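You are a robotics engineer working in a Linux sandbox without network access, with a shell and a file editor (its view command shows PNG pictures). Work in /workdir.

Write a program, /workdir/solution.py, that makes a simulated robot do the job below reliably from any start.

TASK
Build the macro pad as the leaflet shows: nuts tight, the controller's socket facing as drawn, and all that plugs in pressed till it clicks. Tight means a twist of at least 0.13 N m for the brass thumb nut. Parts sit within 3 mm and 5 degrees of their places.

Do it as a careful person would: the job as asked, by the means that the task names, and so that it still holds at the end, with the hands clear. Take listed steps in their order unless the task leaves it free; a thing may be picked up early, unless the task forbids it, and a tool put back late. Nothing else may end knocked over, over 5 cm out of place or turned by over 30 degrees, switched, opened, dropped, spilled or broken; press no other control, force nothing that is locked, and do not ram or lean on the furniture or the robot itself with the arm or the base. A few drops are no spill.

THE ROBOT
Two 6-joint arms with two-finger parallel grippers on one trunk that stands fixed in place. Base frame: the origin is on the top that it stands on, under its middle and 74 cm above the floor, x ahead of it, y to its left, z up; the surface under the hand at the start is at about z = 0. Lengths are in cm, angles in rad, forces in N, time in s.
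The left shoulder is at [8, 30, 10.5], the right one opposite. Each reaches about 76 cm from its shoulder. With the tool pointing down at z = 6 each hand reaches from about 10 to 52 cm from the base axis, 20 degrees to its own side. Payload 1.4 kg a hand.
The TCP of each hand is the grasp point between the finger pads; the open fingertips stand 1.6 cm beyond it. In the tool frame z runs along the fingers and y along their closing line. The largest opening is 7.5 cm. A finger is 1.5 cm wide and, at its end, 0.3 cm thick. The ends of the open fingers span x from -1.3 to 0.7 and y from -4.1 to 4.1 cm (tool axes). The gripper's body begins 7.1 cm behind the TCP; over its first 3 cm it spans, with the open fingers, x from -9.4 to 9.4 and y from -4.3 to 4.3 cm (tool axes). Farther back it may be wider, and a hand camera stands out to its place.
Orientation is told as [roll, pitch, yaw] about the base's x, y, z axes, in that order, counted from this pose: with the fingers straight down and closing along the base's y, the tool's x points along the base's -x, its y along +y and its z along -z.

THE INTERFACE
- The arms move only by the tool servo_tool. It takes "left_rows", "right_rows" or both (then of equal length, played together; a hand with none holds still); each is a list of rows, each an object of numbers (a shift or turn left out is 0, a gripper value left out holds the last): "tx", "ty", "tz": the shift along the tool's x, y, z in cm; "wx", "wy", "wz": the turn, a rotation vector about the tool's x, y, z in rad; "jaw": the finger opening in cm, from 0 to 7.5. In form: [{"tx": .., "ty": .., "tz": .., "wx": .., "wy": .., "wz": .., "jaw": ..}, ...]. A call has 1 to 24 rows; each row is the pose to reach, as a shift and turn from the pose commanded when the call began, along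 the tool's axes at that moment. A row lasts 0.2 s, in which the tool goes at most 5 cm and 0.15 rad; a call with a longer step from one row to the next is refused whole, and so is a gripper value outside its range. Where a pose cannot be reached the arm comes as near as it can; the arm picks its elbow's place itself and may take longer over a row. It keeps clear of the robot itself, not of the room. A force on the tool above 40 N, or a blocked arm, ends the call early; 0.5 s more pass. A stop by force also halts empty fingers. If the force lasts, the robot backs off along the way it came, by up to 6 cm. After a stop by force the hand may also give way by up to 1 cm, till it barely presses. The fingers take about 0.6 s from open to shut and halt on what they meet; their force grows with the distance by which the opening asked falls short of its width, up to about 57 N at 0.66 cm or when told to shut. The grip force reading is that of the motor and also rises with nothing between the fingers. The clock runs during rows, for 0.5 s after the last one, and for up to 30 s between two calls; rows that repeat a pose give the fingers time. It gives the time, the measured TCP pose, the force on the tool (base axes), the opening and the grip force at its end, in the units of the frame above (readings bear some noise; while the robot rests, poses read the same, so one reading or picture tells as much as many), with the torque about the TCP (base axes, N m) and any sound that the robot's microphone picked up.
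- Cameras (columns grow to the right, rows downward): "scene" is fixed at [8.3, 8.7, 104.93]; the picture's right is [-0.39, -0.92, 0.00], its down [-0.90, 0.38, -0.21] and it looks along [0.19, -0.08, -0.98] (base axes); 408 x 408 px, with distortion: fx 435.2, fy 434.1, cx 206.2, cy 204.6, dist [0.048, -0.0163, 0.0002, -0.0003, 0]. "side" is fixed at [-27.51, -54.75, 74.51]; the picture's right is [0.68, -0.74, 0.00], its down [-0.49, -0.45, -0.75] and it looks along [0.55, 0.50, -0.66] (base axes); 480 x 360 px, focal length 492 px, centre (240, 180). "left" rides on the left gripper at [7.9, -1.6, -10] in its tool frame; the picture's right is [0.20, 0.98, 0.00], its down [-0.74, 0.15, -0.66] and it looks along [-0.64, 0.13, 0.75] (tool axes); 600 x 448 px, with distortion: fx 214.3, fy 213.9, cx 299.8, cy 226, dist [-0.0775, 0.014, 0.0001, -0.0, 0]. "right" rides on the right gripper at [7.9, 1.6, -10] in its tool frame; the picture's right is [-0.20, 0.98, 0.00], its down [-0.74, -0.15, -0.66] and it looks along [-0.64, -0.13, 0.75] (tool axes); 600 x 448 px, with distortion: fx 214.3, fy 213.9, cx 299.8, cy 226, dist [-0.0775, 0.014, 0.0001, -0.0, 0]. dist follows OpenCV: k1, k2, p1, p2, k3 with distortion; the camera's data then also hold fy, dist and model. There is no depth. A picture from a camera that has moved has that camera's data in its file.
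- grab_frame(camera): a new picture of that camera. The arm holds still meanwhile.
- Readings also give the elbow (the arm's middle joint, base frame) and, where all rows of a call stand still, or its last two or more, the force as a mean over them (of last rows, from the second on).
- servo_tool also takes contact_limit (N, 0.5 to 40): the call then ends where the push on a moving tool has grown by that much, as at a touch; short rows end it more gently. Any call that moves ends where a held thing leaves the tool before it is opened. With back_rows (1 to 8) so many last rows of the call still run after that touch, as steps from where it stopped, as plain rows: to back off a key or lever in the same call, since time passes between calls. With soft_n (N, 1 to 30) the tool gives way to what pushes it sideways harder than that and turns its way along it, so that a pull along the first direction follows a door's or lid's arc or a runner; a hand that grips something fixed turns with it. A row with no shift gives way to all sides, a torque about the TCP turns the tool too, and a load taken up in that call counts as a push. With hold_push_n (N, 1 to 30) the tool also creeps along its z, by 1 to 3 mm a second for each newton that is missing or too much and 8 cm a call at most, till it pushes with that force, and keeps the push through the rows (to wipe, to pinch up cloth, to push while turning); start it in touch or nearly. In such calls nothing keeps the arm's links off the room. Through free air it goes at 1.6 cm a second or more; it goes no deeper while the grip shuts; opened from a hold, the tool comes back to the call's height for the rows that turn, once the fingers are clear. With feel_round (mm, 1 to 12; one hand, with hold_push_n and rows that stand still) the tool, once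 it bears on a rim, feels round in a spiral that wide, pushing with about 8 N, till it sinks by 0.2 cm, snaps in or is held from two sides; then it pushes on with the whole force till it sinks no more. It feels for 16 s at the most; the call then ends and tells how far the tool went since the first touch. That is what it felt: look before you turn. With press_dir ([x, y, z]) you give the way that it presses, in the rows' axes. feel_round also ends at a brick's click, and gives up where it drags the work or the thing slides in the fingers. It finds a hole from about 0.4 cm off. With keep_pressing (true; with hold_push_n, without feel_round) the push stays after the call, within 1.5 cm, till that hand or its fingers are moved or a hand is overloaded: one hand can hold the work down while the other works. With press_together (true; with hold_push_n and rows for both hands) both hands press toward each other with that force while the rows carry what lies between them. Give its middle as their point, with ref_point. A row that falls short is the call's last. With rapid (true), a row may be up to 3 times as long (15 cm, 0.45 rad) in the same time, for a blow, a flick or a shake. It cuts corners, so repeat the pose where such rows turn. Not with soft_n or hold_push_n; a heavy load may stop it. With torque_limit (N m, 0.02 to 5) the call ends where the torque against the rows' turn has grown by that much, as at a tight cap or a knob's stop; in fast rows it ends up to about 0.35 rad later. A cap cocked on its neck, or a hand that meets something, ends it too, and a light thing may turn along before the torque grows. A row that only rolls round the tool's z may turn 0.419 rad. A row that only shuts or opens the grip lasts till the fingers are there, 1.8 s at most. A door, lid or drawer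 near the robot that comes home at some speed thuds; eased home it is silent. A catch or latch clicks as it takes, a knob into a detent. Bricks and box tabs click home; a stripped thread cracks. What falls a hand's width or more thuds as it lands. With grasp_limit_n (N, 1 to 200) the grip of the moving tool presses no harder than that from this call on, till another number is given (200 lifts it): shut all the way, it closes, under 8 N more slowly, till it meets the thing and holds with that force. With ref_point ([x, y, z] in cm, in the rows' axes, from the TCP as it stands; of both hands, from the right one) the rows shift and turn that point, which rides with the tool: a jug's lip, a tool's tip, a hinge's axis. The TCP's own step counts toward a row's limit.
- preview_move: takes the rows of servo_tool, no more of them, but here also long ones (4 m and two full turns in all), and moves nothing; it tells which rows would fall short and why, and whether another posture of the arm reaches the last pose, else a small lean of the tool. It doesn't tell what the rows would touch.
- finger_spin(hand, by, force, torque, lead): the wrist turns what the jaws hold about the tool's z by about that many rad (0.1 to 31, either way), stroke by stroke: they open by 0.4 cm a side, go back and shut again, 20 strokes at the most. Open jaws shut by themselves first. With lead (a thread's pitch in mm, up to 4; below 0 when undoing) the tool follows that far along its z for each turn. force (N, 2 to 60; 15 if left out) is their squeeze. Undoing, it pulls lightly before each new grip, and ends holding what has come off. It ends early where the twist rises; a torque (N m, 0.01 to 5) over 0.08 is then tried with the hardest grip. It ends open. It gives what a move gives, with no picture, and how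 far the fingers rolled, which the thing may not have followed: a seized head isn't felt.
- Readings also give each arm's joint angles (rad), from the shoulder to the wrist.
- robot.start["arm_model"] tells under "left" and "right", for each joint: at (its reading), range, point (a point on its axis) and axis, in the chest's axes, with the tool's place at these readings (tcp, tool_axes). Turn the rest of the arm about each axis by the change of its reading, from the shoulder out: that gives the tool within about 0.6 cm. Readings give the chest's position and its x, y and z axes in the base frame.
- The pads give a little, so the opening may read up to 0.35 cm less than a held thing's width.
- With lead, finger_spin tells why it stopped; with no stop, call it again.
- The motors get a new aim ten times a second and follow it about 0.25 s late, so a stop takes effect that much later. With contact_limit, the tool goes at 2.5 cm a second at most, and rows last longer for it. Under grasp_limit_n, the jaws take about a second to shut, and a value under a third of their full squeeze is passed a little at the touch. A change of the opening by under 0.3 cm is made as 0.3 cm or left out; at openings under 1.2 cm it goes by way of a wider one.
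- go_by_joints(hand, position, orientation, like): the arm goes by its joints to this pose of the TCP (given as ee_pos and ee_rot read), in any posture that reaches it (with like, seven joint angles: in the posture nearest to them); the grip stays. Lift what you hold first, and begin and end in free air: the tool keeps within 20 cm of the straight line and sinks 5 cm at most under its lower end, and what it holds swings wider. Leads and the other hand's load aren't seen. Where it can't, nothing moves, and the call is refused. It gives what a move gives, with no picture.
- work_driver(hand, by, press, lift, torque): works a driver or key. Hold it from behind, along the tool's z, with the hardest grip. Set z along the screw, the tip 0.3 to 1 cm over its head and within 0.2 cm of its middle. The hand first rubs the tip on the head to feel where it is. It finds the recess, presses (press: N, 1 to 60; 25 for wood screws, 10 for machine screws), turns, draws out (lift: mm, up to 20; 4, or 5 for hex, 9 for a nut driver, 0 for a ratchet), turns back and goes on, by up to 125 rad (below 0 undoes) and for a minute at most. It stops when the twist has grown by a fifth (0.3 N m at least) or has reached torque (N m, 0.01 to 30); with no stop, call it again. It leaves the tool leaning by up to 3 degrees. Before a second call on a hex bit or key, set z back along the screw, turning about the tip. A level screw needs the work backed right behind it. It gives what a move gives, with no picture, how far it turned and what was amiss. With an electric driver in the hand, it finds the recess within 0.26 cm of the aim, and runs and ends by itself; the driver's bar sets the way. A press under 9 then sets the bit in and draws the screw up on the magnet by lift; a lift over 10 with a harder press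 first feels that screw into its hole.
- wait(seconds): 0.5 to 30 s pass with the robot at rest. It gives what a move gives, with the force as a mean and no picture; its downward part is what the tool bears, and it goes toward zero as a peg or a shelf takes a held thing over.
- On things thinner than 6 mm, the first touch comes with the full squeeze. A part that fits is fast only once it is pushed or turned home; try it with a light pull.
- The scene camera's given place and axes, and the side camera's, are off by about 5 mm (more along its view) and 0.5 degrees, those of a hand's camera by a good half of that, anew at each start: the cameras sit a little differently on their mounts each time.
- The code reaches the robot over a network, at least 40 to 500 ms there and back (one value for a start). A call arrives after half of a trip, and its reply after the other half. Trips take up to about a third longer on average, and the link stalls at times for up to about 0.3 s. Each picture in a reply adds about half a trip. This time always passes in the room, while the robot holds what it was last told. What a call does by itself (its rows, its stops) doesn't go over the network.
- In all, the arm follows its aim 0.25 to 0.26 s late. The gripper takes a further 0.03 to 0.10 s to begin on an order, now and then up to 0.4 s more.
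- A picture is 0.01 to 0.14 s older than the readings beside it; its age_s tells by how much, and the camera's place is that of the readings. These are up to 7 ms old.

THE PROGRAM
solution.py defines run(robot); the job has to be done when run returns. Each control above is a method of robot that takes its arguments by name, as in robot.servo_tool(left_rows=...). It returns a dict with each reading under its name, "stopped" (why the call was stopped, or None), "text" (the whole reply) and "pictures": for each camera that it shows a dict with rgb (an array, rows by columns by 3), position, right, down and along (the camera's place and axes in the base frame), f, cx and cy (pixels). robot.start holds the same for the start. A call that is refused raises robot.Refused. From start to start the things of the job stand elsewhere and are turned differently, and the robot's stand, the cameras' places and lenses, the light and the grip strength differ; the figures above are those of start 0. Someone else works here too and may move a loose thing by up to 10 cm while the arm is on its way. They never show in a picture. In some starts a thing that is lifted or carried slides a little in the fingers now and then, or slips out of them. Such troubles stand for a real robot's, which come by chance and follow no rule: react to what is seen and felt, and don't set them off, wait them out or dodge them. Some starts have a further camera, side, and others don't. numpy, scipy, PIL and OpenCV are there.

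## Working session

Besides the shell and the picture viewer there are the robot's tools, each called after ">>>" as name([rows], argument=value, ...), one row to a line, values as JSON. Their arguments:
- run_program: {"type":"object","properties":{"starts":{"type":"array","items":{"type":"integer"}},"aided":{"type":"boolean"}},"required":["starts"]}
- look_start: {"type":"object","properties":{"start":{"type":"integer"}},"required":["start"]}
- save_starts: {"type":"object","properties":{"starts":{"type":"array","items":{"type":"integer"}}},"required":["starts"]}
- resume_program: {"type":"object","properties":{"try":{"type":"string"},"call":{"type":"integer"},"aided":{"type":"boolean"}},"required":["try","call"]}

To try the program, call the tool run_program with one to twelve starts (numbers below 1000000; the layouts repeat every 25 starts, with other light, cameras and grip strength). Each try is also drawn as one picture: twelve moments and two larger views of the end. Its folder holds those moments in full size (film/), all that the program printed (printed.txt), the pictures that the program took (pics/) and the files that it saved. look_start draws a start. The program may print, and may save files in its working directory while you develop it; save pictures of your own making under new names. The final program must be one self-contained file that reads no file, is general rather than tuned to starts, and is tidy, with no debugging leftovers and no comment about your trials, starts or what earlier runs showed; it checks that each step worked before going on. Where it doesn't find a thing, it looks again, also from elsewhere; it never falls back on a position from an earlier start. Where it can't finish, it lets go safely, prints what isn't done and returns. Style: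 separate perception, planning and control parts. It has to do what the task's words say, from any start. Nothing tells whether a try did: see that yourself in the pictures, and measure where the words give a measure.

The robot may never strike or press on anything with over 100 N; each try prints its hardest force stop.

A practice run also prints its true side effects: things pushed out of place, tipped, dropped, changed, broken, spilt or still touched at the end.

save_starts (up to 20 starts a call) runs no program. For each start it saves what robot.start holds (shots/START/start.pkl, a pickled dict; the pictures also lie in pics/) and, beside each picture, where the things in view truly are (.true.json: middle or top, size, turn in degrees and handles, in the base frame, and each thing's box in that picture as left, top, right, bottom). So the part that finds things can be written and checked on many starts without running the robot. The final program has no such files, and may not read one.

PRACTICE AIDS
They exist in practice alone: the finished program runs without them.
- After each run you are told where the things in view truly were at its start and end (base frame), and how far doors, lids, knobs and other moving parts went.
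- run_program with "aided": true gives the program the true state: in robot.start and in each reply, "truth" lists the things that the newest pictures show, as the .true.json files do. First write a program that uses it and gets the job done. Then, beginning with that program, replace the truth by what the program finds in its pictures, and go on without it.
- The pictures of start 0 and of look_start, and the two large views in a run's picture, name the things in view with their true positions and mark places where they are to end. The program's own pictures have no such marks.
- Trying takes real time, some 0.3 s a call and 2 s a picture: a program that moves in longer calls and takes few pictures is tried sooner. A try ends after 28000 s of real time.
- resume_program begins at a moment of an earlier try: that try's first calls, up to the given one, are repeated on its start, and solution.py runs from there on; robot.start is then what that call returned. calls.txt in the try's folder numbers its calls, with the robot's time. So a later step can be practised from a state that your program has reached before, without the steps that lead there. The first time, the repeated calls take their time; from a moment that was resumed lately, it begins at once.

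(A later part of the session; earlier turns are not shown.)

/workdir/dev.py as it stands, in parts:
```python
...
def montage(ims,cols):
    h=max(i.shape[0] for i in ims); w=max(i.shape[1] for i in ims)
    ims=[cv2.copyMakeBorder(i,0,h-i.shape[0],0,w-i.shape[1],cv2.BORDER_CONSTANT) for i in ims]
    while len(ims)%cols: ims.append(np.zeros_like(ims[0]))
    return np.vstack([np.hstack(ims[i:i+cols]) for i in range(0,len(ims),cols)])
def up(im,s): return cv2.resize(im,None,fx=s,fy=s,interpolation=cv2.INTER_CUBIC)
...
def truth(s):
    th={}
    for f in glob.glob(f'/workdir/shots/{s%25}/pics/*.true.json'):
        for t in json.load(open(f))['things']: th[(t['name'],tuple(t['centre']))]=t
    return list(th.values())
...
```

```bash
cd /workdir; cat src/55_grasps.py src/60_arm.py src/70_job.py harness.py dev.py solution.py show.py
```

```text
# ================================================================ planning: grasps

PLATE_OPENING = 2 * HALF_WIDTH + 1.2
PLATE_BITE = 0.5      # how far the fingertips reach past the middle of a plate's edge, if the table lets them


def fingertips(opening):
    return np.vstack([finger_corners(opening, side)[:4] for side in (-1, 1)])


def finger_sweep(opening, width):
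    """Points that the fingers' ends take up as they come down open and shut on a thing this wide."""
    across = (width / 2 + 0.35, opening / 2 + 0.1, opening / 2 + 0.5)
    return np.array([(x, side * y, z) for x, z in ((-0.6, 1.4), (0, 1.4), (0.65, 1.4), (-1.2, 0.7), (0.7, 0.7))
                     for y in across for side in (-1, 1)])


def plate_balls(grasp):
    """Balls that fill a held plate, in the hand's frame."""
    return carry_balls(inverse(grasp), np.array([(u, v, 0, 1.2) for u in np.linspace(-9, 9, 7) for v in (-1.8, 1.8)]))


def plate_grasps(plate, frame):
    """Ways to take a plate by its long edges, the handiest first: (cost, the hand in the plate's frame)."""
    grasps = []
    for turn, pitch, u in itertools.product((0, math.pi), (0, -0.2, 0.2, -0.4, 0.4, -0.6, 0.6), (0, -1.2, 1.2, -2.4, 2.4)):
        grasp = shifted(u, 0, -plate.thickness / 2) @ tool_pose([0, 0, 0], turn, pitch) @ shifted(z=PLATE_BITE - FINGERTIP)
        sunk = max(0.0, -carry(frame @ grasp, fingertips(PLATE_OPENING))[:, 2].min())
        grasp = shifted(z=sunk / frame[2, 2]) @ grasp
        grasps.append((3 * abs(pitch) + 0.3 * abs(u) + 2 * sunk, grasp))
    return sorted(grasps, key=lambda option: option[0])


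# ================================================================ control: one arm

ROW_KEYS = ("tx", "ty", "tz", "wx", "wy", "wz")


class Trouble(Exception):
    """A step did not work."""


class Arm:
    """One arm, moved to true poses of its hand."""

    def __init__(self, robot, side):
        self.robot, self.side = robot, side
        self.body = Body(side, robot.start)
        self.table_colour = TABLE_RGB
        self.other = None
        self.load = NO_LOAD
        self._note(robot.start)

    def _note(self, reply):
        self.reading = read_pose(reply, self.side)
        self.opening = reply[self.side + "_width"]
        self.reply = reply
        return reply

    @property
    def hand(self):
        return self.body.hand(self.reading)

    def balls(self):
        joints = self.body.joints(self.reading)
        return np.vstack([self.body.arm_balls(joints), self.body.hand_balls(joints),
                          carry_balls(self.hand, finger_balls(self.opening))])

    def view_of(self, picture):
        balls = np.vstack([self.body.arm_balls(self.body.joints(self.reading)), self.other.balls(), MAST])
        view = View(picture, self.body, self.reading, self.opening, balls, self.table_colour)
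        self.table_colour = view.table
        return view

    def look(self):
        return self.view_of(self.robot.grab_frame(camera=self.side)["pictures"][self.side])

    def play(self, rows, **options):
        return self._note(self.robot.servo_tool(**{self.side + "_rows": rows}, **options))

    def follow(self, hands, jaw=None, stride=4.2, **options):
        """Moves the hand through these poses; False if it was stopped."""
        steps, last = [], self.reading
        for goal in map(self.body.reading_for, hands):
            gap = twist_of(inverse(last) @ goal)
            count = math.ceil(max(norm(gap[:3]) / stride, norm(gap[3:]) / 0.146) - 1e-3)
            steps += [blend(last, goal, (i + 1) / count) for i in range(count)]
            last = goal
        while steps:
            gap = twist_of(inverse(self.reading) @ steps[0])
            count = math.ceil(max(norm(gap[:3]) / 4.9, norm(gap[3:]) / 0.148))
            steps[:0] = [blend(self.reading, steps[0], i / count) for i in range(1, count)]
            batch, steps = steps[:24], steps[24:]
            rows = [dict(zip(ROW_KEYS, twist_of(inverse(self.reading) @ step).tolist())) for step in batch]
            if jaw is not None:
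                rows = [dict(row, jaw=float(jaw)) for row in rows]
            if self.play(rows, **options)["stopped"] or norm(self.reading[:3, 3] - batch[-1][:3, 3]) > 4:
                return False
        return True

    def miss(self, hand, lever=3.0):
        """How far the hand is from a pose, counting a turn by what it does at the lever's end."""
        gap = twist_of(inverse(self.hand) @ hand)
        return math.hypot(norm(gap[:3]), lever * norm(gap[3:]))

    def settle(self, hand, within=0.12, lever=3.0, tries=3):
        """Corrects the hand's pose till it is near enough."""
        for _ in range(tries):
            if self.miss(hand, lever) > within:
                self.follow([hand], stride=1.5)

    def set_jaw(self, opening, **options):
        self.play([{"jaw": float(opening)}], **options)


# ================================================================ control: the job

class Builder:
    def __init__(self, robot):
        self.right, self.left = self.arms = Arm(robot, "right"), Arm(robot, "left")
        self.right.other, self.left.other = self.left, self.right
        self.scene = Scene([arm.body for arm in self.arms])
        self.room = Room(self.scene)
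        self.first_views = [arm.view_of(robot.start["pictures"][arm.side]) for arm in self.arms]
        self.lens = self.first_views[0].lens

    def travel(self, arm, goal, jaw=None):
        opening = max(arm.opening, jaw or 0)
        way = route(self.room, arm.body, arm.hand, goal, opening, arm.load, arm.other.balls())
        if way is None or not arm.follow(way, jaw):
            raise Trouble("the way is blocked")

    def park(self, arm):
        outward = 1 if arm is self.left else -1
        for bearing in outward * np.radians([45, 30, 15, 0]):
            spot = arm.body.chain.foot + 22 * np.array([math.cos(bearing), math.sin(bearing)])
            hand = tool_pose([*spot, 11], bearing)
            if self.room.clearance(arm.body, hand) > 3.5 or bearing == 0:
                if norm(arm.hand[:3, 3] - hand[:3, 3]) > 5:
                    self.travel(arm, hand, WIDE_OPEN)
                return

    def survey(self):
        survey, scene = Survey(self.room), self.scene
        x, y = survey.grid.x, survey.grid.y
        for view in self.first_views:
            survey.add(view)
            scene.views.append(view)
        for arm, wanted, gain, most in ((self.left, (y > -6) & (y < 28), 4, 5), (self.right, y < 8, 14, 11)):
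            for _ in range(most):
                scene.table_end = table_end(scene.views)
                way = survey.next_way(arm.body, self.lens, arm.hand, arm.other.balls(), wanted & (x > 1) & (x < 54), gain)
                if way is None:
                    break
                arm.follow(way)
                scene.views.append(arm.look())
                survey.add(scene.views[-1])
            if arm is self.left:
                self.park(arm)
        scene.calibrate()
import sys; sys.path.insert(0,'/workdir')
from lib import *
import pickle,time
np.set_printoptions(suppress=True,linewidth=200,precision=2)
log=open('log.txt','w',buffering=1)
def P(*a): print(*a,file=log)
def show(f): return f"{f[:3,3]} yaw {np.degrees(yaw_of(f)):.1f} lean {np.degrees(f[2,:2])}"
def deg(t): return t*[1,1,1,57.3,57.3,57.3]
def txt(a):
    r=a.reply; snd=[l for l in r['text'].split('\n') if not l.startswith(('left','right','chest','t:'))]
    return f"stopped={r['stopped']} w={a.opening} gf={r[a.side+'_finger_force']} F={r[a.side+'_contact_force']} t={r['t']} {snd}"
def restore(robot,path):
    data=pickle.load(open(path,'rb')); S,bodies=data[:2]
    r=robot.wait(seconds=.5)
    B=Builder.__new__(Builder); B.arms=[]
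    for b in bodies:
        a=Arm.__new__(Arm); a.robot=robot; a.side=b.side; a.body=b; a.table_colour=S.views[-1].table; a.load=NO_LOAD; a._note(r); B.arms.append(a)
    B.right,B.left=B.arms; B.right.other,B.left.other=B.left,B.right
    B.scene=S; B.room=Room(S); B.lens=S.views[0].lens
    return (B,)+tuple(data[2:])
def save(B,path,*more):
    for v in B.scene.views: v.forget()
    pickle.dump((B.scene,[a.body for a in B.arms])+more,open(path,'wb'))
BYNAME={p.name:p for p in LAYERS}
def rekey(S): S.marks={BYNAME[p.name]:m for p,m in S.marks.items()}
TOP=sum(p.thickness for p in LAYERS)
def locate(v,part,guess,spread=(.5,.5,.03,.005,.005,.2),reaches=(8,5,3,2,2)):
    f,_,_,a,b=fit_rims([v],part,guess,spread,reaches); return f,a,b
def take(B,arm,part,xy,yaw,tip,opening,force=200,hyaw=None,pitch=0):
    """hyaw: hand yaw in the part's frame"""
    f=flat_pose(*xy,0,yaw); g=tool_pose([0,0,tip],hyaw,pitch)@shifted(z=-FINGERTIP)
    B.travel(arm,shifted(z=4.5)@f@g,opening)
    v=arm.look(); B.scene.add(v); f2,a,b=locate(v,part,f); P(part.name,'seen',a,b,show(f2))
    f=levelled(f2,0) if part.period else flat_pose(*f2[:2,3],0,yaw)
    h=f@g
    arm.follow([shifted(z=1.5)@h]); arm.settle(shifted(z=1.2)@h,.1)
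    arm.follow([h],stride=.7); P('down',txt(arm),deg(twist_of(inverse(h)@arm.hand)))
    v=arm.look(); f2,a,b=locate(v,part,f,(.2,.2,.03,.005,.005,.05),(5,3,2,2)); P('close look',a,b,deg(twist_of(inverse(f)@f2)))
    arm.set_jaw(0,grasp_limit_n=force); P('grip',txt(arm),deg(twist_of(inverse(h)@arm.hand)))
    held=inverse(arm.hand)@f2
    arm.follow([shifted(z=1)@arm.hand,shifted(z=3)@arm.hand],stride=1.5); P('lifted',txt(arm))
    v=arm.look(); f3,a,b=locate(v,part,v.hand@held,(.2,.2,.05,.02,.02,.05),(5,3,2,2))
    P('held',deg(twist_of(inverse(g)@inverse(held)))); P('in hand',a,b,deg(twist_of(inverse(v.hand@held)@f3)))
    return inverse(v.hand)@f3
def see_pad(B,arm,pad):
    v=arm.look(); sg=B.scene.add(v).get(TOP_FRAME)
    f=B.scene.marks[TOP_FRAME].frame
    if sg is not None: P('pad seen',sg.agreeing,sg.shown,deg(twist_of(inverse(f)@sg.frame)))
    f=f if abs(wrapped(yaw_of(f)-yaw_of(pad)))<1.5 else f@HALF_TURN
    P('pad',show(f)); return levelled(f,0),v
def true_of(r,*names):
    return [(t['name'],t['centre'],t['yaw'],t['tilt'])+tuple(f'{k}={t[k]}' for k in t if k not in('name','centre','yaw','tilt','size','box','foot_top_z')) for t in (r.get('truth') or []) if any(n in t['name'] for n in names)]
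HOLES=Plate("holes","white",.3,SWITCH_PLATE.windows,two_way=False,holed=False)
_k=(np.abs(HOLES.points[:,0])<7.2)&(np.abs(HOLES.points[:,1])<2.2)
HOLES.points,HOLES.normals,HOLES.vague=HOLES.points[_k],HOLES.normals[_k],HOLES.vague[_k]
def insert(B,arm,part,held,pad,seat,turn,top,push,log,off=(0,0),**kw):
    """top: height of what stands in the way"""
    def goal(p,z): return shifted(z=z)@p@seat@flat_pose(*off,0,turn)@inverse(held)
    up=top-seat[2,3]
    B.travel(arm,goal(pad,up+2)); arm.follow([goal(pad,up+.7)],stride=1)
    pad,v=see_pad(B,arm,pad)
    f3,a,b=locate(v,part,v.hand@held,(.2,.05,.05,.02,.02,.02),(3,2,2)); P('in hand',a,b,deg(twist_of(inverse(v.hand@held)@f3)),'in tool',held[:3,3])
    v.mask_solid(carry(f3,part.corners))
    for pl,z in ((TOP_FRAME,TOP),(HOLES,TOP-.3)):
        f,a,b=locate(v,pl,pad@shifted(z=z),(.2,.2,.05,.003,.003,.01),(4,3,2,2)); P(pl.name,a,b,deg(twist_of(inverse(pad@seat)@f@shifted(z=-z)@seat)))
    pad=f@shifted(z=-z)
    def where(): return deg(twist_of(inverse(pad@seat@flat_pose(yaw=turn))@arm.hand@held))
    arm.settle(goal(pad,up+.25),.08); log('above',where())
    arm.play([{}]*3,hold_push_n=4); log('touch',where())
    arm.play([{}]*3,hold_push_n=push,**kw); log('push',where())
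    arm.look()
    return pad
"""development helpers"""
import numpy as np, cv2, json, pickle
from scipy.spatial.transform import Rotation as Rot
R0=np.diag([-1.,1,-1])
def rpy2R(r): return Rot.from_euler('xyz',r).as_matrix()@R0
def R2rpy(R): return Rot.from_matrix(R@R0).as_euler('xyz')
def loadpic(path):
    j=json.load(open(path+'.json')); j['rgb']=cv2.imread(path+'.png')[:,:,::-1].copy(); return j
def KD(p):
    return np.array([[p['f'],0,p['cx']],[0,p.get('fy',p['f']),p['cy']],[0,0,1.]]), np.array(p.get('dist',[0]*5),float)
def camR(p): return np.array([p['right'],p['down'],p['along']],float).T
def proj(p,X):
    K,D=KD(p); Xc=(np.atleast_2d(X)-np.array(p['position']))@camR(p)
    return cv2.projectPoints(Xc,np.zeros(3),np.zeros(3),K,D)[0].reshape(-1,2)
def ray(p,uv):
    K,D=KD(p); n=cv2.undistortPoints(np.array(uv,float).reshape(-1,1,2),K,D).reshape(-1,2)
    d=np.c_[n,np.ones(len(n))]@camR(p).T; return d/np.linalg.norm(d,axis=1,keepdims=True)
def onplane(p,uv,z=0):
    d=ray(p,uv); o=np.array(p['position']); return o+d*((z-o[2])/d[:,2:3])
def tri(obs):
    A=np.zeros((3,3));b=np.zeros(3)
    for p,uv in obs:
        d=ray(p,uv)[0];M=np.eye(3)-np.outer(d,d);A+=M;b+=M@np.array(p['position'])
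    return np.linalg.solve(A,b)
def montage(ims,cols):
    h=max(i.shape[0] for i in ims); w=max(i.shape[1] for i in ims)
    ims=[cv2.copyMakeBorder(i,0,h-i.shape[0],0,w-i.shape[1],cv2.BORDER_CONSTANT) for i in ims]
    while len(ims)%cols: ims.append(np.zeros_like(ims[0]))
    return np.vstack([np.hstack(ims[i:i+cols]) for i in range(0,len(ims),cols)])
def up(im,s): return cv2.resize(im,None,fx=s,fy=s,interpolation=cv2.INTER_CUBIC)
def ortho(p,c,yaw,w,h,S,z):
    """top view centred on c; image right = direction yaw"""
    ex=np.array([np.cos(yaw),np.sin(yaw),0]); ey=np.array([-np.sin(yaw),np.cos(yaw),0])
    a,b=np.meshgrid((np.arange(int(w*S))-(int(w*S)-1)/2)/S,-(np.arange(int(h*S))-(int(h*S)-1)/2)/S)
    X=np.array([c[0],c[1],z])+a[...,None]*ex+b[...,None]*ey
    uv=proj(p,X.reshape(-1,3)).reshape(*a.shape,2).astype(np.float32)
    return cv2.remap(np.ascontiguousarray(p['rgb'][:,:,::-1]),uv[...,0],uv[...,1],cv2.INTER_CUBIC)
import glob
KEY={'macro pad base':'base','cork sheet':'cork','green circuit board':'board','white spacer':'spacer','macro pad switch plate':'plate','orange top frame':'frame'}
def truth(s):
    th={}
    for f in glob.glob(f'/workdir/shots/{s%25}/pics/*.true.json'):
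        for t in json.load(open(f))['things']: th[(t['name'],tuple(t['centre']))]=t
    return list(th.values())
def plates_true(s): return {KEY[t['name']]:t for t in truth(s) if t['name'] in KEY}
def views(s): return pickle.load(open(f'/workdir/v/views{s}.pkl','rb'))
SURVEYED=[0,1,2,3,4,5,6,7,8,9,10,11,12,13,14]
def flat_picture(v,frame,w,h,S):
    import lib
    a,b=np.meshgrid((np.arange(int(w*S))-(int(w*S)-1)/2)/S,-(np.arange(int(h*S))-(int(h*S)-1)/2)/S)
    px=v.project(lib.carry(frame,np.stack([a,b,0*a],-1)))
    return lib.sample(v.raw,px,cv2.INTER_CUBIC)[...,::-1].copy(), v.shows(px)
def crop(v,X,half,scale):
    c=np.round(v.project(np.array([X],float))[0]).astype(int)
    im=cv2.getRectSubPix(np.ascontiguousarray(v.raw[...,::-1]),(2*half+1,2*half+1),(float(c[0]),float(c[1])))
    return up(im,scale)
import sys; sys.path.insert(0,'/workdir')
from harness import *
def run(robot):
    B,pad,held=restore(robot,'/workdir/runs/017_start12/s.pkl'); rekey(B.scene); arm=B.right; B.room.leaflets=[(45.5,-50,-6)]
    t0=time.time(); name=''
    def log(s,w=None): P(s,w,txt(arm),[t[1:4] for t in true_of(arm.reply,name,'circuit')],round(time.time()-t0))
    def leave(opening):
        arm.set_jaw(opening); log('open'); arm.follow([shifted(z=3)@arm.hand]); log('up'); arm.look()
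    name='controller'
    held=take(B,arm,CONTROLLER,(31.1,-14.9),np.radians(-28),.4,4.8,hyaw=0)
    pad=insert(B,arm,CONTROLLER,held,pad,shifted(CONTROLLER_U,0,1.25),0,2.1,20,log); leave(4.4)
    save(B,'s1.pkl',pad,held)
    name='red key switch'
    held=take(B,arm,SWITCHES['red'],(6.6,-16.7),np.radians(45),.62,3,hyaw=0)
    pad=insert(B,arm,SWITCHES['red'],held,pad,shifted(KEY_U['red'],0,1.25),0,2.1,20,log); leave(2.6)
    name='red keycap'
    held=take(B,arm,CAPS['red'],(31.2,-23.3),np.radians(-11),.2,3.2,hyaw=0)
    pad=insert(B,arm,CAPS['red'],held,pad,shifted(KEY_U['red'],0,2.3),0,2.8,20,log); leave(2.8)
    name='knob'
    held=take(B,arm,KNOB,(32.5,-.6),np.radians(45),.5,3.4,hyaw=0)
    pad=insert(B,arm,KNOB,held,pad,shifted(KNOB_U,0,2.2),0,3.25,20,log); leave(3)
    save(B,'s.pkl',pad,held)
import sys,glob
from dev import *
run=glob.glob(f'runs/{sys.argv[1]}*')[0]; box=eval(sys.argv[2]); sc=float(sys.argv[3]); cols=int(sys.argv[4])
fs=sorted(f for f in glob.glob(run+'/pics/*.png') if 'left' in f[-9:] or 'right' in f[-10:])
sel=sys.argv[5] if len(sys.argv)>5 else ':'
fs=eval(f'fs[{sel}]') if ':' in sel else [fs[i] for i in eval('['+sel+']')]
ims=[]
for f in fs:
    im=cv2.imread(f)[box[1]:box[3],box[0]:box[2]]; im=cv2.resize(im,None,fx=sc,fy=sc,interpolation=cv2.INTER_CUBIC if sc>1 else cv2.INTER_AREA)
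    ims.append(cv2.putText((255*(im/255.)**.75).astype(np.uint8),f.split('/')[-1][:-4],(3,14),0,.5,(0,255,255)))
cv2.imwrite('v/a.png',montage(ims,cols))
```

```bash
cd /workdir; ls runs/019_start12 runs/019_start12/pics; cat runs/019_start12/log* 2>/dev/null | head -80; cat runs/011_start12/solution.py
```

```text
runs/019_start12:
calls.txt
film
film.png
log.txt
pics
printed.txt
s.pkl
s1.pkl
solution.py

runs/019_start12/pics:
262_right.json
262_right.png
268_right.json
268_right.png
271_right.json
271_right.png
275_right.json
275_right.png
280_right.json
280_right.png
283_right.json
283_right.png
285_right.json
285_right.png
290_right.json
290_right.png
293_right.json
293_right.png
297_right.json
297_right.png
303_right.json
303_right.png
306_right.json
306_right.png
308_right.json
308_right.png
314_right.json
314_right.png
317_right.json
317_right.png
320_right.json
320_right.png
324_right.json
324_right.png
327_right.json
327_right.png
329_right.json
329_right.png
335_right.json
335_right.png
339_right.json
339_right.png
342_right.json
342_right.png
348_right.json
348_right.png
351_right.json
351_right.png
controller seen 35 40 [ 31.25 -14.97  -0.01] yaw -27.9 lean [-0.03  0.  ]
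down stopped=None w=4.85 gf=0.3 F=[-1.1, 0.9, 0.9] t=340.4 [] [-0.04  0.05 -0.24 -0.42 -0.23  0.01]
close look 37 40 [ 0.13 -0.06 -0.    0.01  0.07 -0.41]
grip stopped=None w=3.37 gf=56.2 F=[-0.4, -0.2, -0.3] t=342.2 [] [-0.03  0.02 -0.2  -0.42 -0.01 -0.11]
lifted stopped=None w=3.37 gf=56.4 F=[-0.2, -0.4, -0.6] t=343.4 []
held [ 0.1   0.08 -0.2  -0.41 -0.08 -0.53]
in hand 24 26 [-0.   -0.    0.    0.02 -0.06  0.57]
pad seen 105 137 [ 0.15  0.01 -0.12  0.01 -0.36  0.44]
pad [ 23.38 -21.     2.02] yaw 85.8 lean [ 0.03 -0.13]
in hand 18 26 [-0.03 -0.   -0.01  0.24  0.52 -0.18] in tool [-0.09 -0.1   2.15]
top frame 106 136 [ 0.08  0.   -0.05  0.01 -0.06  0.35]
holes 71 85 [ 0.09  0.07 -0.   -0.    0.04  0.31]
above [-0.02  0.07  1.07  0.05  0.05  0.1 ] stopped=None w=3.37 gf=56.2 F=[-0.3, -1.0, -0.5] t=350.5 [] [([23.3, -20.9, 2.1], 86.0, 0), ([22.6, -26.9, 3.0], 87.0, 4)] 36
touch [ 0.03  0.03  0.49 -0.01 -0.01  0.1 ] stopped=None w=3.37 gf=55.9 F=[-1.0, 0.0, 0.1] t=351.8 [] [([23.3, -20.9, 2.1], 86.0, 0), ([22.6, -26.9, 2.4], 87.0, 4)] 38
push [ 0.03 -0.02  0.31 -0.23  0.04 -0.13] stopped=None w=3.37 gf=55.9 F=[0.2, 2.2, 16.4] t=353.0 [] [([23.3, -20.9, 2.1], 86.0, 0), ([22.7, -26.9, 2.3], 86.0, 4)] 42
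open None stopped=None w=4.37 gf=0.0 F=[0.0, 0.1, 0.1] t=354.6 [] [([23.3, -20.9, 2.1], 86.0, 0), ([22.3, -27.1, 2.3], 86.0, 0)] 47
up None stopped=None w=4.37 gf=0.1 F=[-0.1, 0.1, -0.9] t=355.4 [] [([23.3, -20.9, 2.1], 86.0, 0), ([22.3, -27.1, 2.3], 86.0, 0)] 48
red switch seen 35 40 [  6.75 -16.61  -0.  ] yaw 45.6 lean [-0.02 -0.  ]
down stopped=None w=2.96 gf=0.1 F=[-0.2, -2.3, -0.5] t=363.4 [] [ 0.13  0.03 -0.01 -0.03  0.18 -0.38]
close look 26 40 [ 0.03  0.12 -0.01 -0.01  0.02 -1.36]
grip stopped=None w=1.44 gf=56.0 F=[-0.2, 0.8, 1.1] t=364.6 [] [ 0.1   0.02  0.02  0.08  0.18 -0.1 ]
lifted stopped=None w=1.44 gf=56.2 F=[-0.1, -0.3, -0.6] t=365.8 []
held [ 0.12 -0.1   0.01  0.08  0.16 -1.45]
in hand 9 15 [-0.05 -0.   -0.   -0.17 -0.03  1.82]
pad seen 91 118 [ 0.   -0.01 -0.05 -0.87 -0.3   0.17]
pad [ 23.37 -20.98   2.01] yaw 85.9 lean [ 0.05 -0.25]
in hand 12 14 [ 0.07  0.    0.02  0.2  -0.19 -0.33] in tool [-0.08  0.1   2.17]
top frame 83 118 [ 0.01 -0.01 -0.03 -0.01 -0.09  0.04]
holes 29 54 [-0.01  0.04 -0.    0.    0.    0.05]
above [ 0.05  0.    1.06 -0.04  0.08  0.22] stopped=None w=1.44 gf=56.3 F=[1.3, 1.5, -0.5] t=372.8 [] [([23.3, -20.9, 2.1], 86.0, 0), ([23.1, -24.3, 3.2], 176.0, 3)] 85
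touch [ 0.05 -0.1   0.46 -0.32 -0.05  0.05] stopped=None w=1.44 gf=55.4 F=[0.3, -0.3, 1.5] t=374.0 [] [([23.3, -20.9, 2.1], 86.0, 0), ([23.2, -24.3, 2.6], 175.0, 2)] 87
push [ 0.01 -0.09  0.35 -0.43  0.06 -0.17] stopped=None w=1.44 gf=56.0 F=[-1.2, 2.6, 15.9] t=375.2 [] [([23.3, -20.9, 2.1], 86.0, 0), ([23.2, -24.3, 2.5], 175.0, 2)] 92
open None stopped=None w=2.63 gf=0.0 F=[0.1, 0.5, 0.7] t=376.8 [] [([23.3, -20.9, 2.1], 86.0, 0), ([23.0, -24.2, 2.3], 177.0, 20)] 97
up None stopped=None w=2.63 gf=0.1 F=[-1.2, 0.0, -1.0] t=377.6 [] [([23.3, -20.9, 2.1], 86.0, 0), ([23.0, -24.2, 2.3], 177.0, 20)] 99
red keycap seen 40 40 [ 31.37 -23.38  -0.01] yaw -11.3 lean [ 0.   -0.02]
down stopped=None w=3.26 gf=0.1 F=[0.0, 0.1, -0.2] t=385.2 [] [-0.04 -0.07  0.03 -0.   -0.12  0.14]
close look 39 40 [0.02 0.02 0.   0.05 0.01 0.53]
grip stopped=None w=1.66 gf=56.4 F=[0.9, 0.4, 0.1] t=386.4 [] [ 0.01 -0.07  0.1  -0.06 -0.12  0.14]
lifted stopped=None w=1.66 gf=56.7 F=[-0.7, 0.1, -1.3] t=387.6 []
held [ 0.03 -0.09  0.1  -0.02 -0.13  0.67]
in hand 15 16 [ 0.01 -0.07 -0.01  0.05 -0.02 -0.35]
pad seen 88 117 [ 0.1   0.07 -0.07 -0.84 -0.34  0.35]
pad [ 23.37 -20.97   2.  ] yaw 85.9 lean [ 0.07 -0.27]
in hand 9 17 [-0.01  0.   -0.01  0.2  -0.03 -0.33] in tool [-0.04  0.02  1.67]
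top frame 88 117 [ 0.07  0.07 -0.04 -0.02 -0.1   0.28]
holes 23 56 [ 0.08  0.14 -0.   -0.    0.01 -0.09]
above [-0.03 -0.06  0.71  0.1   0.14  0.15] stopped=None w=1.66 gf=56.1 F=[1.1, 0.0, 0.4] t=393.8 [] [([23.3, -20.9, 2.1], 86.0, 0), ([23.0, -24.3, 3.6], -94.0, 0)] 134
touch [ 0.11 -0.1   0.44 -0.07 -0.03  0.27] stopped=None w=1.66 gf=56.1 F=[-0.9, 1.1, 2.7] t=395.0 [] [([23.3, -20.9, 2.1], 86.0, 0), ([23.0, -24.1, 3.4], -94.0, 0)] 138
push [ 0.12 -0.14  0.32 -0.29 -0.1   0.1 ] stopped=None w=1.66 gf=56.0 F=[-0.6, 2.8, 17.9] t=396.2 [] [([23.3, -20.9, 2.1], 86.0, 0), ([23.1, -24.1, 3.3], -94.0, 0)] 143
open None stopped=None w=2.77 gf=0.0 F=[-0.5, 0.8, 5.9] t=397.2 [] [([23.3, -20.9, 2.1], 86.0, 0), ([23.5, -22.1, 2.6], 163.0, 91)] 149
up None stopped=None w=2.77 gf=0.0 F=[0.7, 1.0, -0.4] t=398.0 [] [([23.3, -20.9, 2.1], 86.0, 0), ([23.5, -22.1, 2.6], 162.0, 91)] 154
knob seen 40 40 [32.66 -0.81 -0.01] yaw 43.2 lean [ 0.06 -0.04]
down stopped=None w=3.37 gf=0.0 F=[-0.2, 0.5, 1.1] t=405.3 [] [-0.1  -0.01 -0.38 -0.16 -0.38 -0.3 ]
close look 13 40 [-0.01 -0.17  0.    0.   -0.    0.17]
grip stopped=None w=1.85 gf=56.2 F=[0.4, 0.7, 0.9] t=406.5 [] [ 0.01 -0.03 -0.24 -0.16 -0.22 -0.3 ]
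lifted stopped=None w=1.85 gf=55.9 F=[-1.3, -1.3, -0.1] t=407.7 []
held [ 0.    0.14 -0.24 -0.16 -0.21 -0.13]
in hand 18 19 [ 0.02  0.17  0.01  0.16 -0.11 -0.18]
pad seen 103 140 [ 0.07  0.05  0.04 -0.19  0.24  0.18]
pad [ 23.36 -20.97   2.  ] yaw 86.0 lean [ 0.07 -0.27]
in hand 7 19 [-0.03 -0.01 -0.    0.06 -0.05  0.03] in tool [-0.01  0.02  2.29]
top frame 100 128 [ 0.04  0.06  0.   -0.01  0.03  0.18]
holes 56 73 [ 0.07  0.13  0.01 -0.01  0.03  0.09]
above [-0.07  0.13  1.22  0.34  0.05 -0.05] stopped=None w=1.85 gf=55.9 F=[-0.6, 0.2, 0.2] t=413.9 [] [([23.3, -20.9, 2.1], 86.0, 0)] 190
touch [ 0.12 -0.06  0.86  0.06 -0.13 -0.1 ] stopped=None w=1.85 gf=56.0 F=[0.5, -0.4, 3.1] t=415.1 [] [([23.3, -20.9, 2.1], 86.0, 0)] 193
push [ 0.05 -0.09  0.05 -0.01  0.03 -0.05] stopped=None w=1.85 gf=55.9 F=[0.8, 1.5, 12.9] t=416.3 [] [([23.3, -20.9, 2.1], 86.0, 0)] 199
open None stopped=None w=3.03 gf=0.0 F=[-0.3, 0.6, 0.7] t=417.9 [] [([23.3, -20.9, 2.1], 86.0, 0)] 205
up None stopped=None w=3.03 gf=0.1 F=[-0.3, -0.5, -0.8] t=418.7 [] [([23.3, -20.9, 2.1], 86.0, 0)] 207
import sys; sys.path.insert(0,'/workdir')
from lib import *
import pickle,time
np.set_printoptions(suppress=True,linewidth=200,precision=2)
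log=open('log.txt','w',buffering=1)
def P(*a): print(*a,file=log)
def show(f): return f"{f[:3,3]} yaw {np.degrees(yaw_of(f)):.1f} lean {np.degrees(f[2,:2])}"
def run(robot):
    B=Builder(robot); B.survey(); S=B.scene; B.room.leaflets=[(50.,-200,200)]
    pickle.dump((S,[a.body for a in B.arms]),open('scene.pkl','wb'))
    for p,m in S.marks.items(): P(p.name,show(m.frame),len(m.sightings))
    pad=levelled(S.marks[BASE].frame,0); top=BASE; height=BASE.thickness
    def txt(a): r=a.reply; return f"stopped={r['stopped']} w={a.opening} gf={r[a.side+'_finger_force']} F={r[a.side+'_contact_force']} t={r['t']}"
    for plate in LAYERS[1:]:
        P('=====',plate.name)
        def plan():
            frame=S.marks[plate].frame; best=None
            for cost,g in plate_grasps(plate,frame):
                if best and cost>best[0]: break
                for arm in B.arms:
                    if B.room.clearance(arm.body,frame@g,PLATE_OPENING)<.3 or arm.body.posture(shifted(z=3)@frame@g) is None: continue
                    for flip in ((np.eye(4),HALF_TURN) if plate is not SWITCH_PLATE else (np.eye(4),)):
                        t=pad@flip@shifted(z=height+plate.thickness)
                        if min(B.room.clearance(arm.body,shifted(z=z)@t@g) for z in (0,4))<.3: continue
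                        c=cost+.3*(~S.vacant(carry(frame@g,finger_sweep(PLATE_OPENING,5.6)))).sum()+.3*(arm is B.left)
                        if best is None or c<best[0]: best=(c,arm,g,flip)
            return best
        best=plan()
        if best is None: P('no plan'); return
        c,arm,g,flip=best; P(arm.side,c,show(g))
        if plate is BOARD: pad=pad@flip; flip=np.eye(4)
        B.park(arm.other)
        B.travel(arm,raised(arm.body,S.marks[plate].frame@g,CRUISE),PLATE_OPENING)
        sg=S.add(arm.look())[plate]; P('seen',sg.agreeing,sg.shown,show(sg.frame)); P('mark',show(S.marks[plate].frame))
        frame=sg.frame; h=frame@g; low=carry(h,fingertips(PLATE_OPENING))[:,2].min()
        arm.follow([h@shifted(z=-1.5)]); arm.settle(h@shifted(z=-1.2),.15)
        arm.follow([h],stride=.7); P('down',txt(arm),twist_of(inverse(h)@arm.hand),low)
        if low<.15:
            arm.play([{}]*3,hold_push_n=2); P('touch',txt(arm),twist_of(inverse(h)@arm.hand),carry(arm.hand,fingertips(PLATE_OPENING))[:,2])
        arm.set_jaw(0,grasp_limit_n=15); P('grip',txt(arm),twist_of(inverse(h)@arm.hand))
        held=inverse(arm.hand)@frame; del S.marks[plate]
        arm.follow([shifted(z=1)@arm.hand,shifted(z=3)@arm.hand],stride=1); arm.load=plate_balls(inverse(held)); P('lifted',txt(arm))
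        if arm.opening<5: P('lost'); arm.look(); return
        t=pad@flip@shifted(z=height+plate.thickness)
        side=np.sign(arm.body.mount[1,3]); over=t@inverse(held)
        B.travel(arm,raised(arm.body,shifted(*(-side*6*over[:3,1]))@over,7.5))
        v=arm.look()
        sg=Sighting(v,plate,v.hand@held,[.3,.1,.2,.03,.05,.03],(8,5,3,2,2)); P('in hand',sg.agreeing,sg.shown,twist_of(inverse(v.hand@held)@sg.frame)*[1,1,1,57,57,57])
        held=inverse(v.hand)@sg.frame
        v.mask_solid(plate_corners(plate,sg.frame,.1))
        sp=S.add(v)[top]; P('pad',sp.agreeing,sp.shown,show(sp.frame)); P('mark',show(S.marks[top].frame))
        f=S.marks[top].frame; f=f if abs(wrapped(yaw_of(f)-yaw_of(pad)))<1.5 else f@HALF_TURN
        pad=levelled(f,0); t=pad@flip@shifted(z=height+plate.thickness); goal=t@inverse(held)
        above=POST_TOP-height+.6
        arm.follow([shifted(z=above+1.2)@goal,shifted(z=above+.4)@goal],stride=2); arm.settle(shifted(z=above)@goal,.12,9)
        P('hover',twist_of(inverse(t)@arm.hand@held)*[1,1,1,57,57,57])
        tips=carry(goal,fingertips(5.5))[:,2].min(); end=max(height+.1-tips,.1)
        arm.follow([shifted(z=end)@goal],stride=.5); P('placed',end,txt(arm),twist_of(inverse(t)@arm.hand@held)*[1,1,1,57,57,57])
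        v=arm.look(); sg=Sighting(v,plate,v.hand@held,[.3,.1,.2,.03,.05,.03],(8,5,3,2,2)); P('in hand',sg.agreeing,sg.shown,twist_of(inverse(v.hand@held)@sg.frame)*[1,1,1,57,57,57])
        arm.set_jaw(6.8); arm.load=NO_LOAD
        arm.follow([raised(arm.body,arm.hand,CRUISE)]); del S.marks[top]
        v=arm.look(); sg=Sighting(v,plate,t,[.3,.3,.3,.05,.05,.05],(8,5,3,2,2)); P('result',sg.agreeing,sg.shown,twist_of(inverse(t)@sg.frame)*[1,1,1,57,57,57])
        height+=plate.thickness; top=plate; S.note(plate,sg.frame,(height,)); S.add(v)
    pickle.dump((S,[a.body for a in B.arms],pad),open('scene2.pkl','wb'))
```

```bash
cd /workdir; python show.py 019 200,130,420,330 2 4 2,3,4,5,8,9,10,11,20,21,22,23; tail -60 runs/019_start12/calls.txt | cut -c1-200
```

```text
246 363.4 s servo_tool
247 363.5 s grab_frame
248 364.6 s servo_tool
249 365.8 s servo_tool
250 365.9 s grab_frame
251 369.1 s servo_tool
252 370.1 s servo_tool
253 370.2 s grab_frame
254 371.2 s servo_tool
255 372.0 s servo_tool
256 372.8 s servo_tool
257 374.0 s servo_tool
258 375.2 s servo_tool
259 375.3 s grab_frame
260 376.8 s servo_tool
261 377.6 s servo_tool
262 377.8 s grab_frame
263 381.5 s servo_tool
264 381.6 s grab_frame
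265 382.6 s servo_tool
266 383.4 s servo_tool
267 384.2 s servo_tool
268 385.2 s servo_tool
269 385.3 s grab_frame
270 386.4 s servo_tool
271 387.6 s servo_tool
272 387.7 s grab_frame
273 391.7 s servo_tool
274 392.7 s servo_tool
275 392.8 s grab_frame
276 393.8 s servo_tool
277 395.0 s servo_tool
278 396.2 s servo_tool
279 396.3 s grab_frame
280 397.2 s servo_tool
281 398.0 s servo_tool
282 398.1 s grab_frame
283 400.8 s servo_tool
284 400.9 s grab_frame
285 401.8 s servo_tool
286 402.6 s servo_tool
287 403.4 s servo_tool
288 404.2 s servo_tool
289 405.3 s servo_tool
290 405.4 s grab_frame
291 406.5 s servo_tool
292 407.7 s servo_tool
293 407.8 s grab_frame
294 410.1 s servo_tool
295 411.1 s servo_tool
296 411.2 s grab_frame
297 412.2 s servo_tool
298 413.1 s servo_tool
299 413.9 s servo_tool
300 415.1 s servo_tool
301 416.3 s servo_tool
302 416.4 s grab_frame
303 417.9 s servo_tool
304 418.7 s servo_tool
305 418.9 s grab_frame
```

View /workdir/v/a.png

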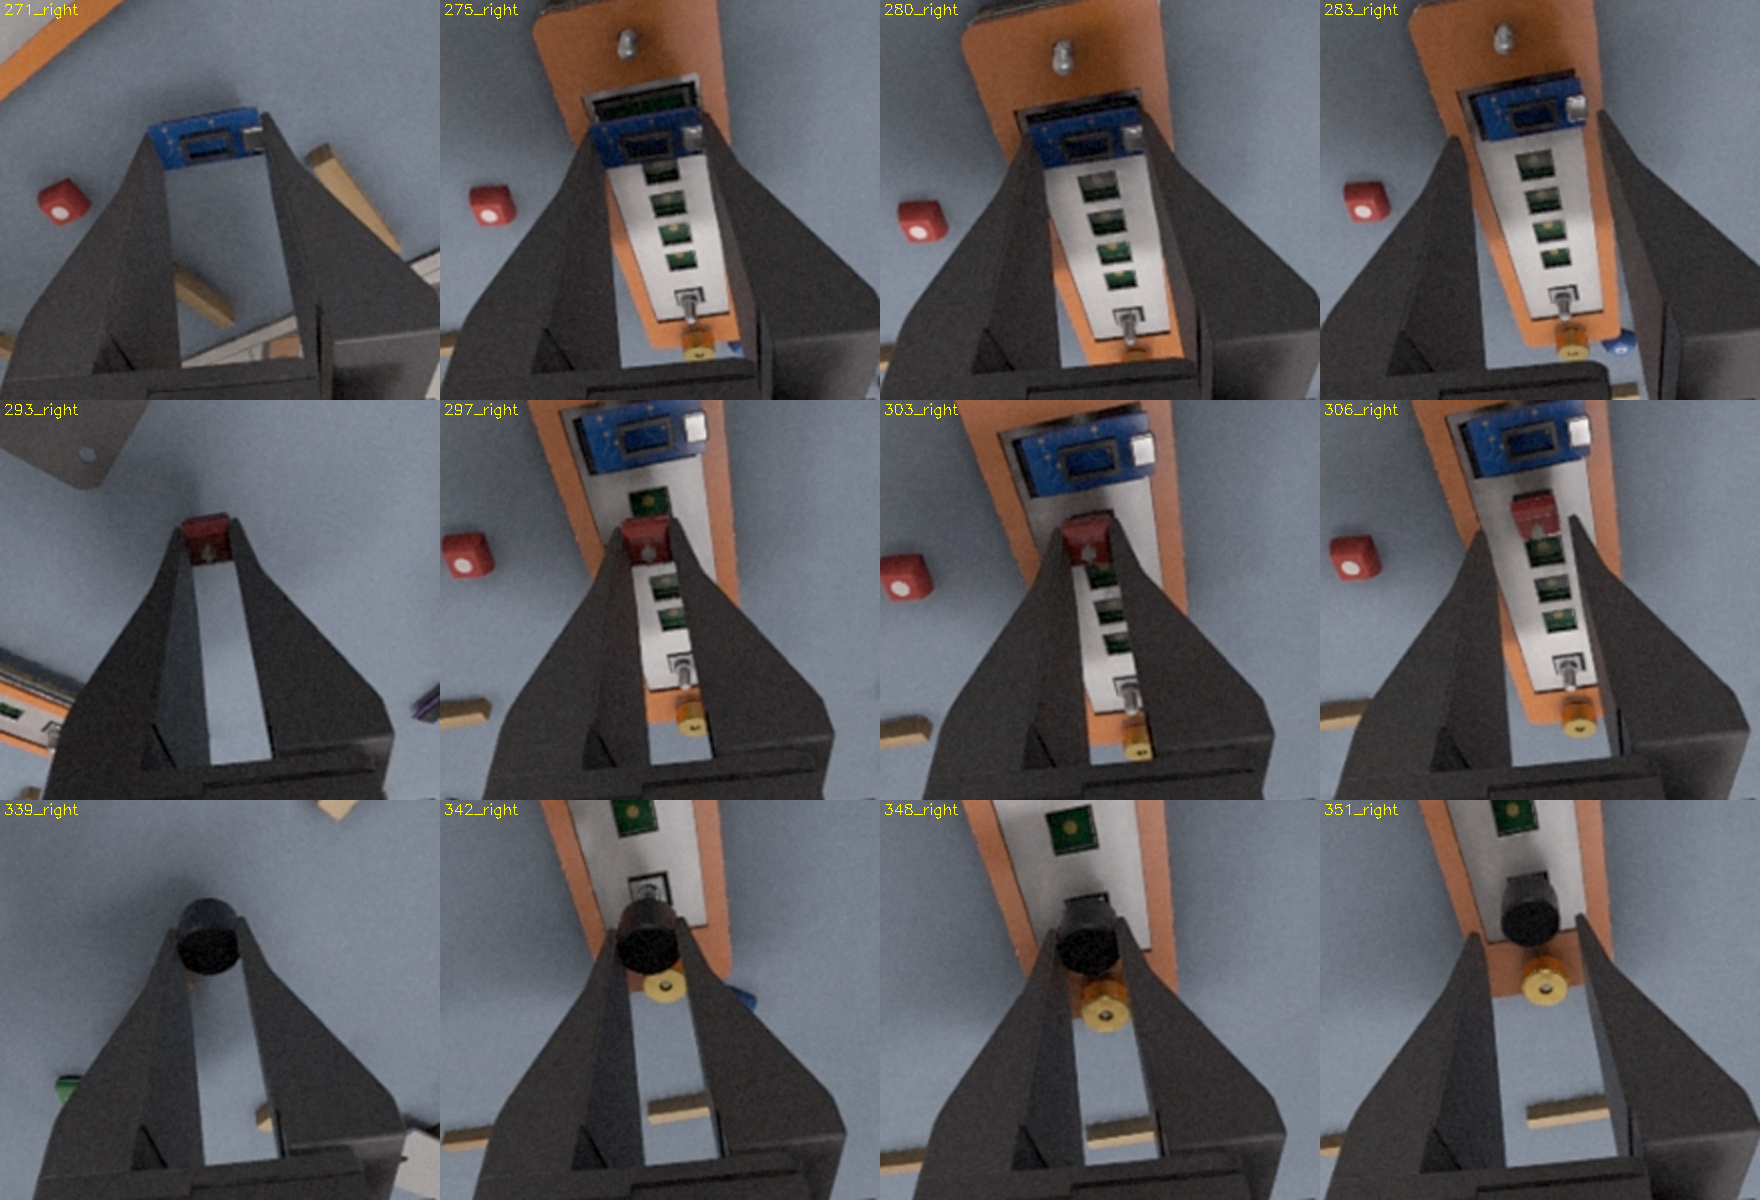

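```bash
cd /workdir; python -c "
from dev import *
seen=set()
for s in range(25):
  for t in truth(s):
    if t['name'] not in seen and t['tilt']==0: seen.add(t['name']); print(t['name'],t['size'],t['centre'],t.get('foot_top_z'),{k:t[k] for k in t if k not in ('name','size','centre','box','foot_top_z','tilt','yaw')})
"; cat runs/019_start12/printed.txt | tail -30 | cut -c1-400; python - <<'E'
import cv2,numpy as np
from dev import *
ims=[]
for n,c in ((262,(300,150)),(268,(300,200)),(283,(305,190)),(306,(300,160)),(290,(300,200)),(314,(300,200))):
    im=cv2.imread(f'runs/019_start12/pics/{n}_right.png')[c[1]-45:c[1]+45,c[0]-50:c[0]+50]
    ims.append((255*(up(im,5)/255.)**.6).astype(np.uint8))
cv2.imwrite('v/a.png',montage(ims,3))
E
```

```text
macro pad base [20.0, 5.6, 3.2] [16.6, -5.4, 1.6] [0.0, 3.2] {}
cork sheet [20.0, 5.6, 0.2] [39.6, -8.0, 1.3] [1.2, 1.4] {}
white spacer [20.0, 5.6, 0.2] [39.1, -31.6, 1.3] [1.2, 1.4] {}
macro pad switch plate [20.0, 5.6, 0.3] [24.5, 13.0, 1.4] [1.2, 1.5] {}
orange top frame [20.0, 5.6, 0.3] [39.6, 15.5, 1.4] [1.2, 1.5] {}
brass thumb nut [1.8, 1.8, 1.3] [46.7, -38.0, 0.7] [0.0, 1.3] {}
blue controller board [1.8, 3.5, 1.2] [28.1, -15.5, 0.6] [0.0, 1.2] {}
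small display [1.5, 3.0, 1.0] [7.1, 9.0, 0.5] [0.0, 1.0] {}
red key switch [1.6, 1.6, 1.5] [46.5, -28.1, 0.8] [0.0, 1.5] {}
yellow key switch [1.6, 1.6, 1.5] [21.0, -17.4, 0.8] [0.0, 1.5] {}
green key switch [1.6, 1.6, 1.5] [31.6, 3.0, 0.8] [0.0, 1.5] {}
blue key switch [1.6, 1.6, 1.5] [33.3, -10.3, 0.8] [0.0, 1.5] {}
red keycap [1.8, 1.8, 1.1] [17.5, 5.0, 0.6] [0.0, 1.1] {}
yellow keycap [1.8, 1.8, 1.1] [33.3, -2.3, 0.6] [0.0, 1.1] {}
green circuit board [20.0, 5.6, 2.1] [16.6, -30.1, 1.1] [0.0, 2.1] {}
green keycap [1.8, 1.8, 1.1] [15.9, -5.5, 0.6] [0.0, 1.1] {}
```

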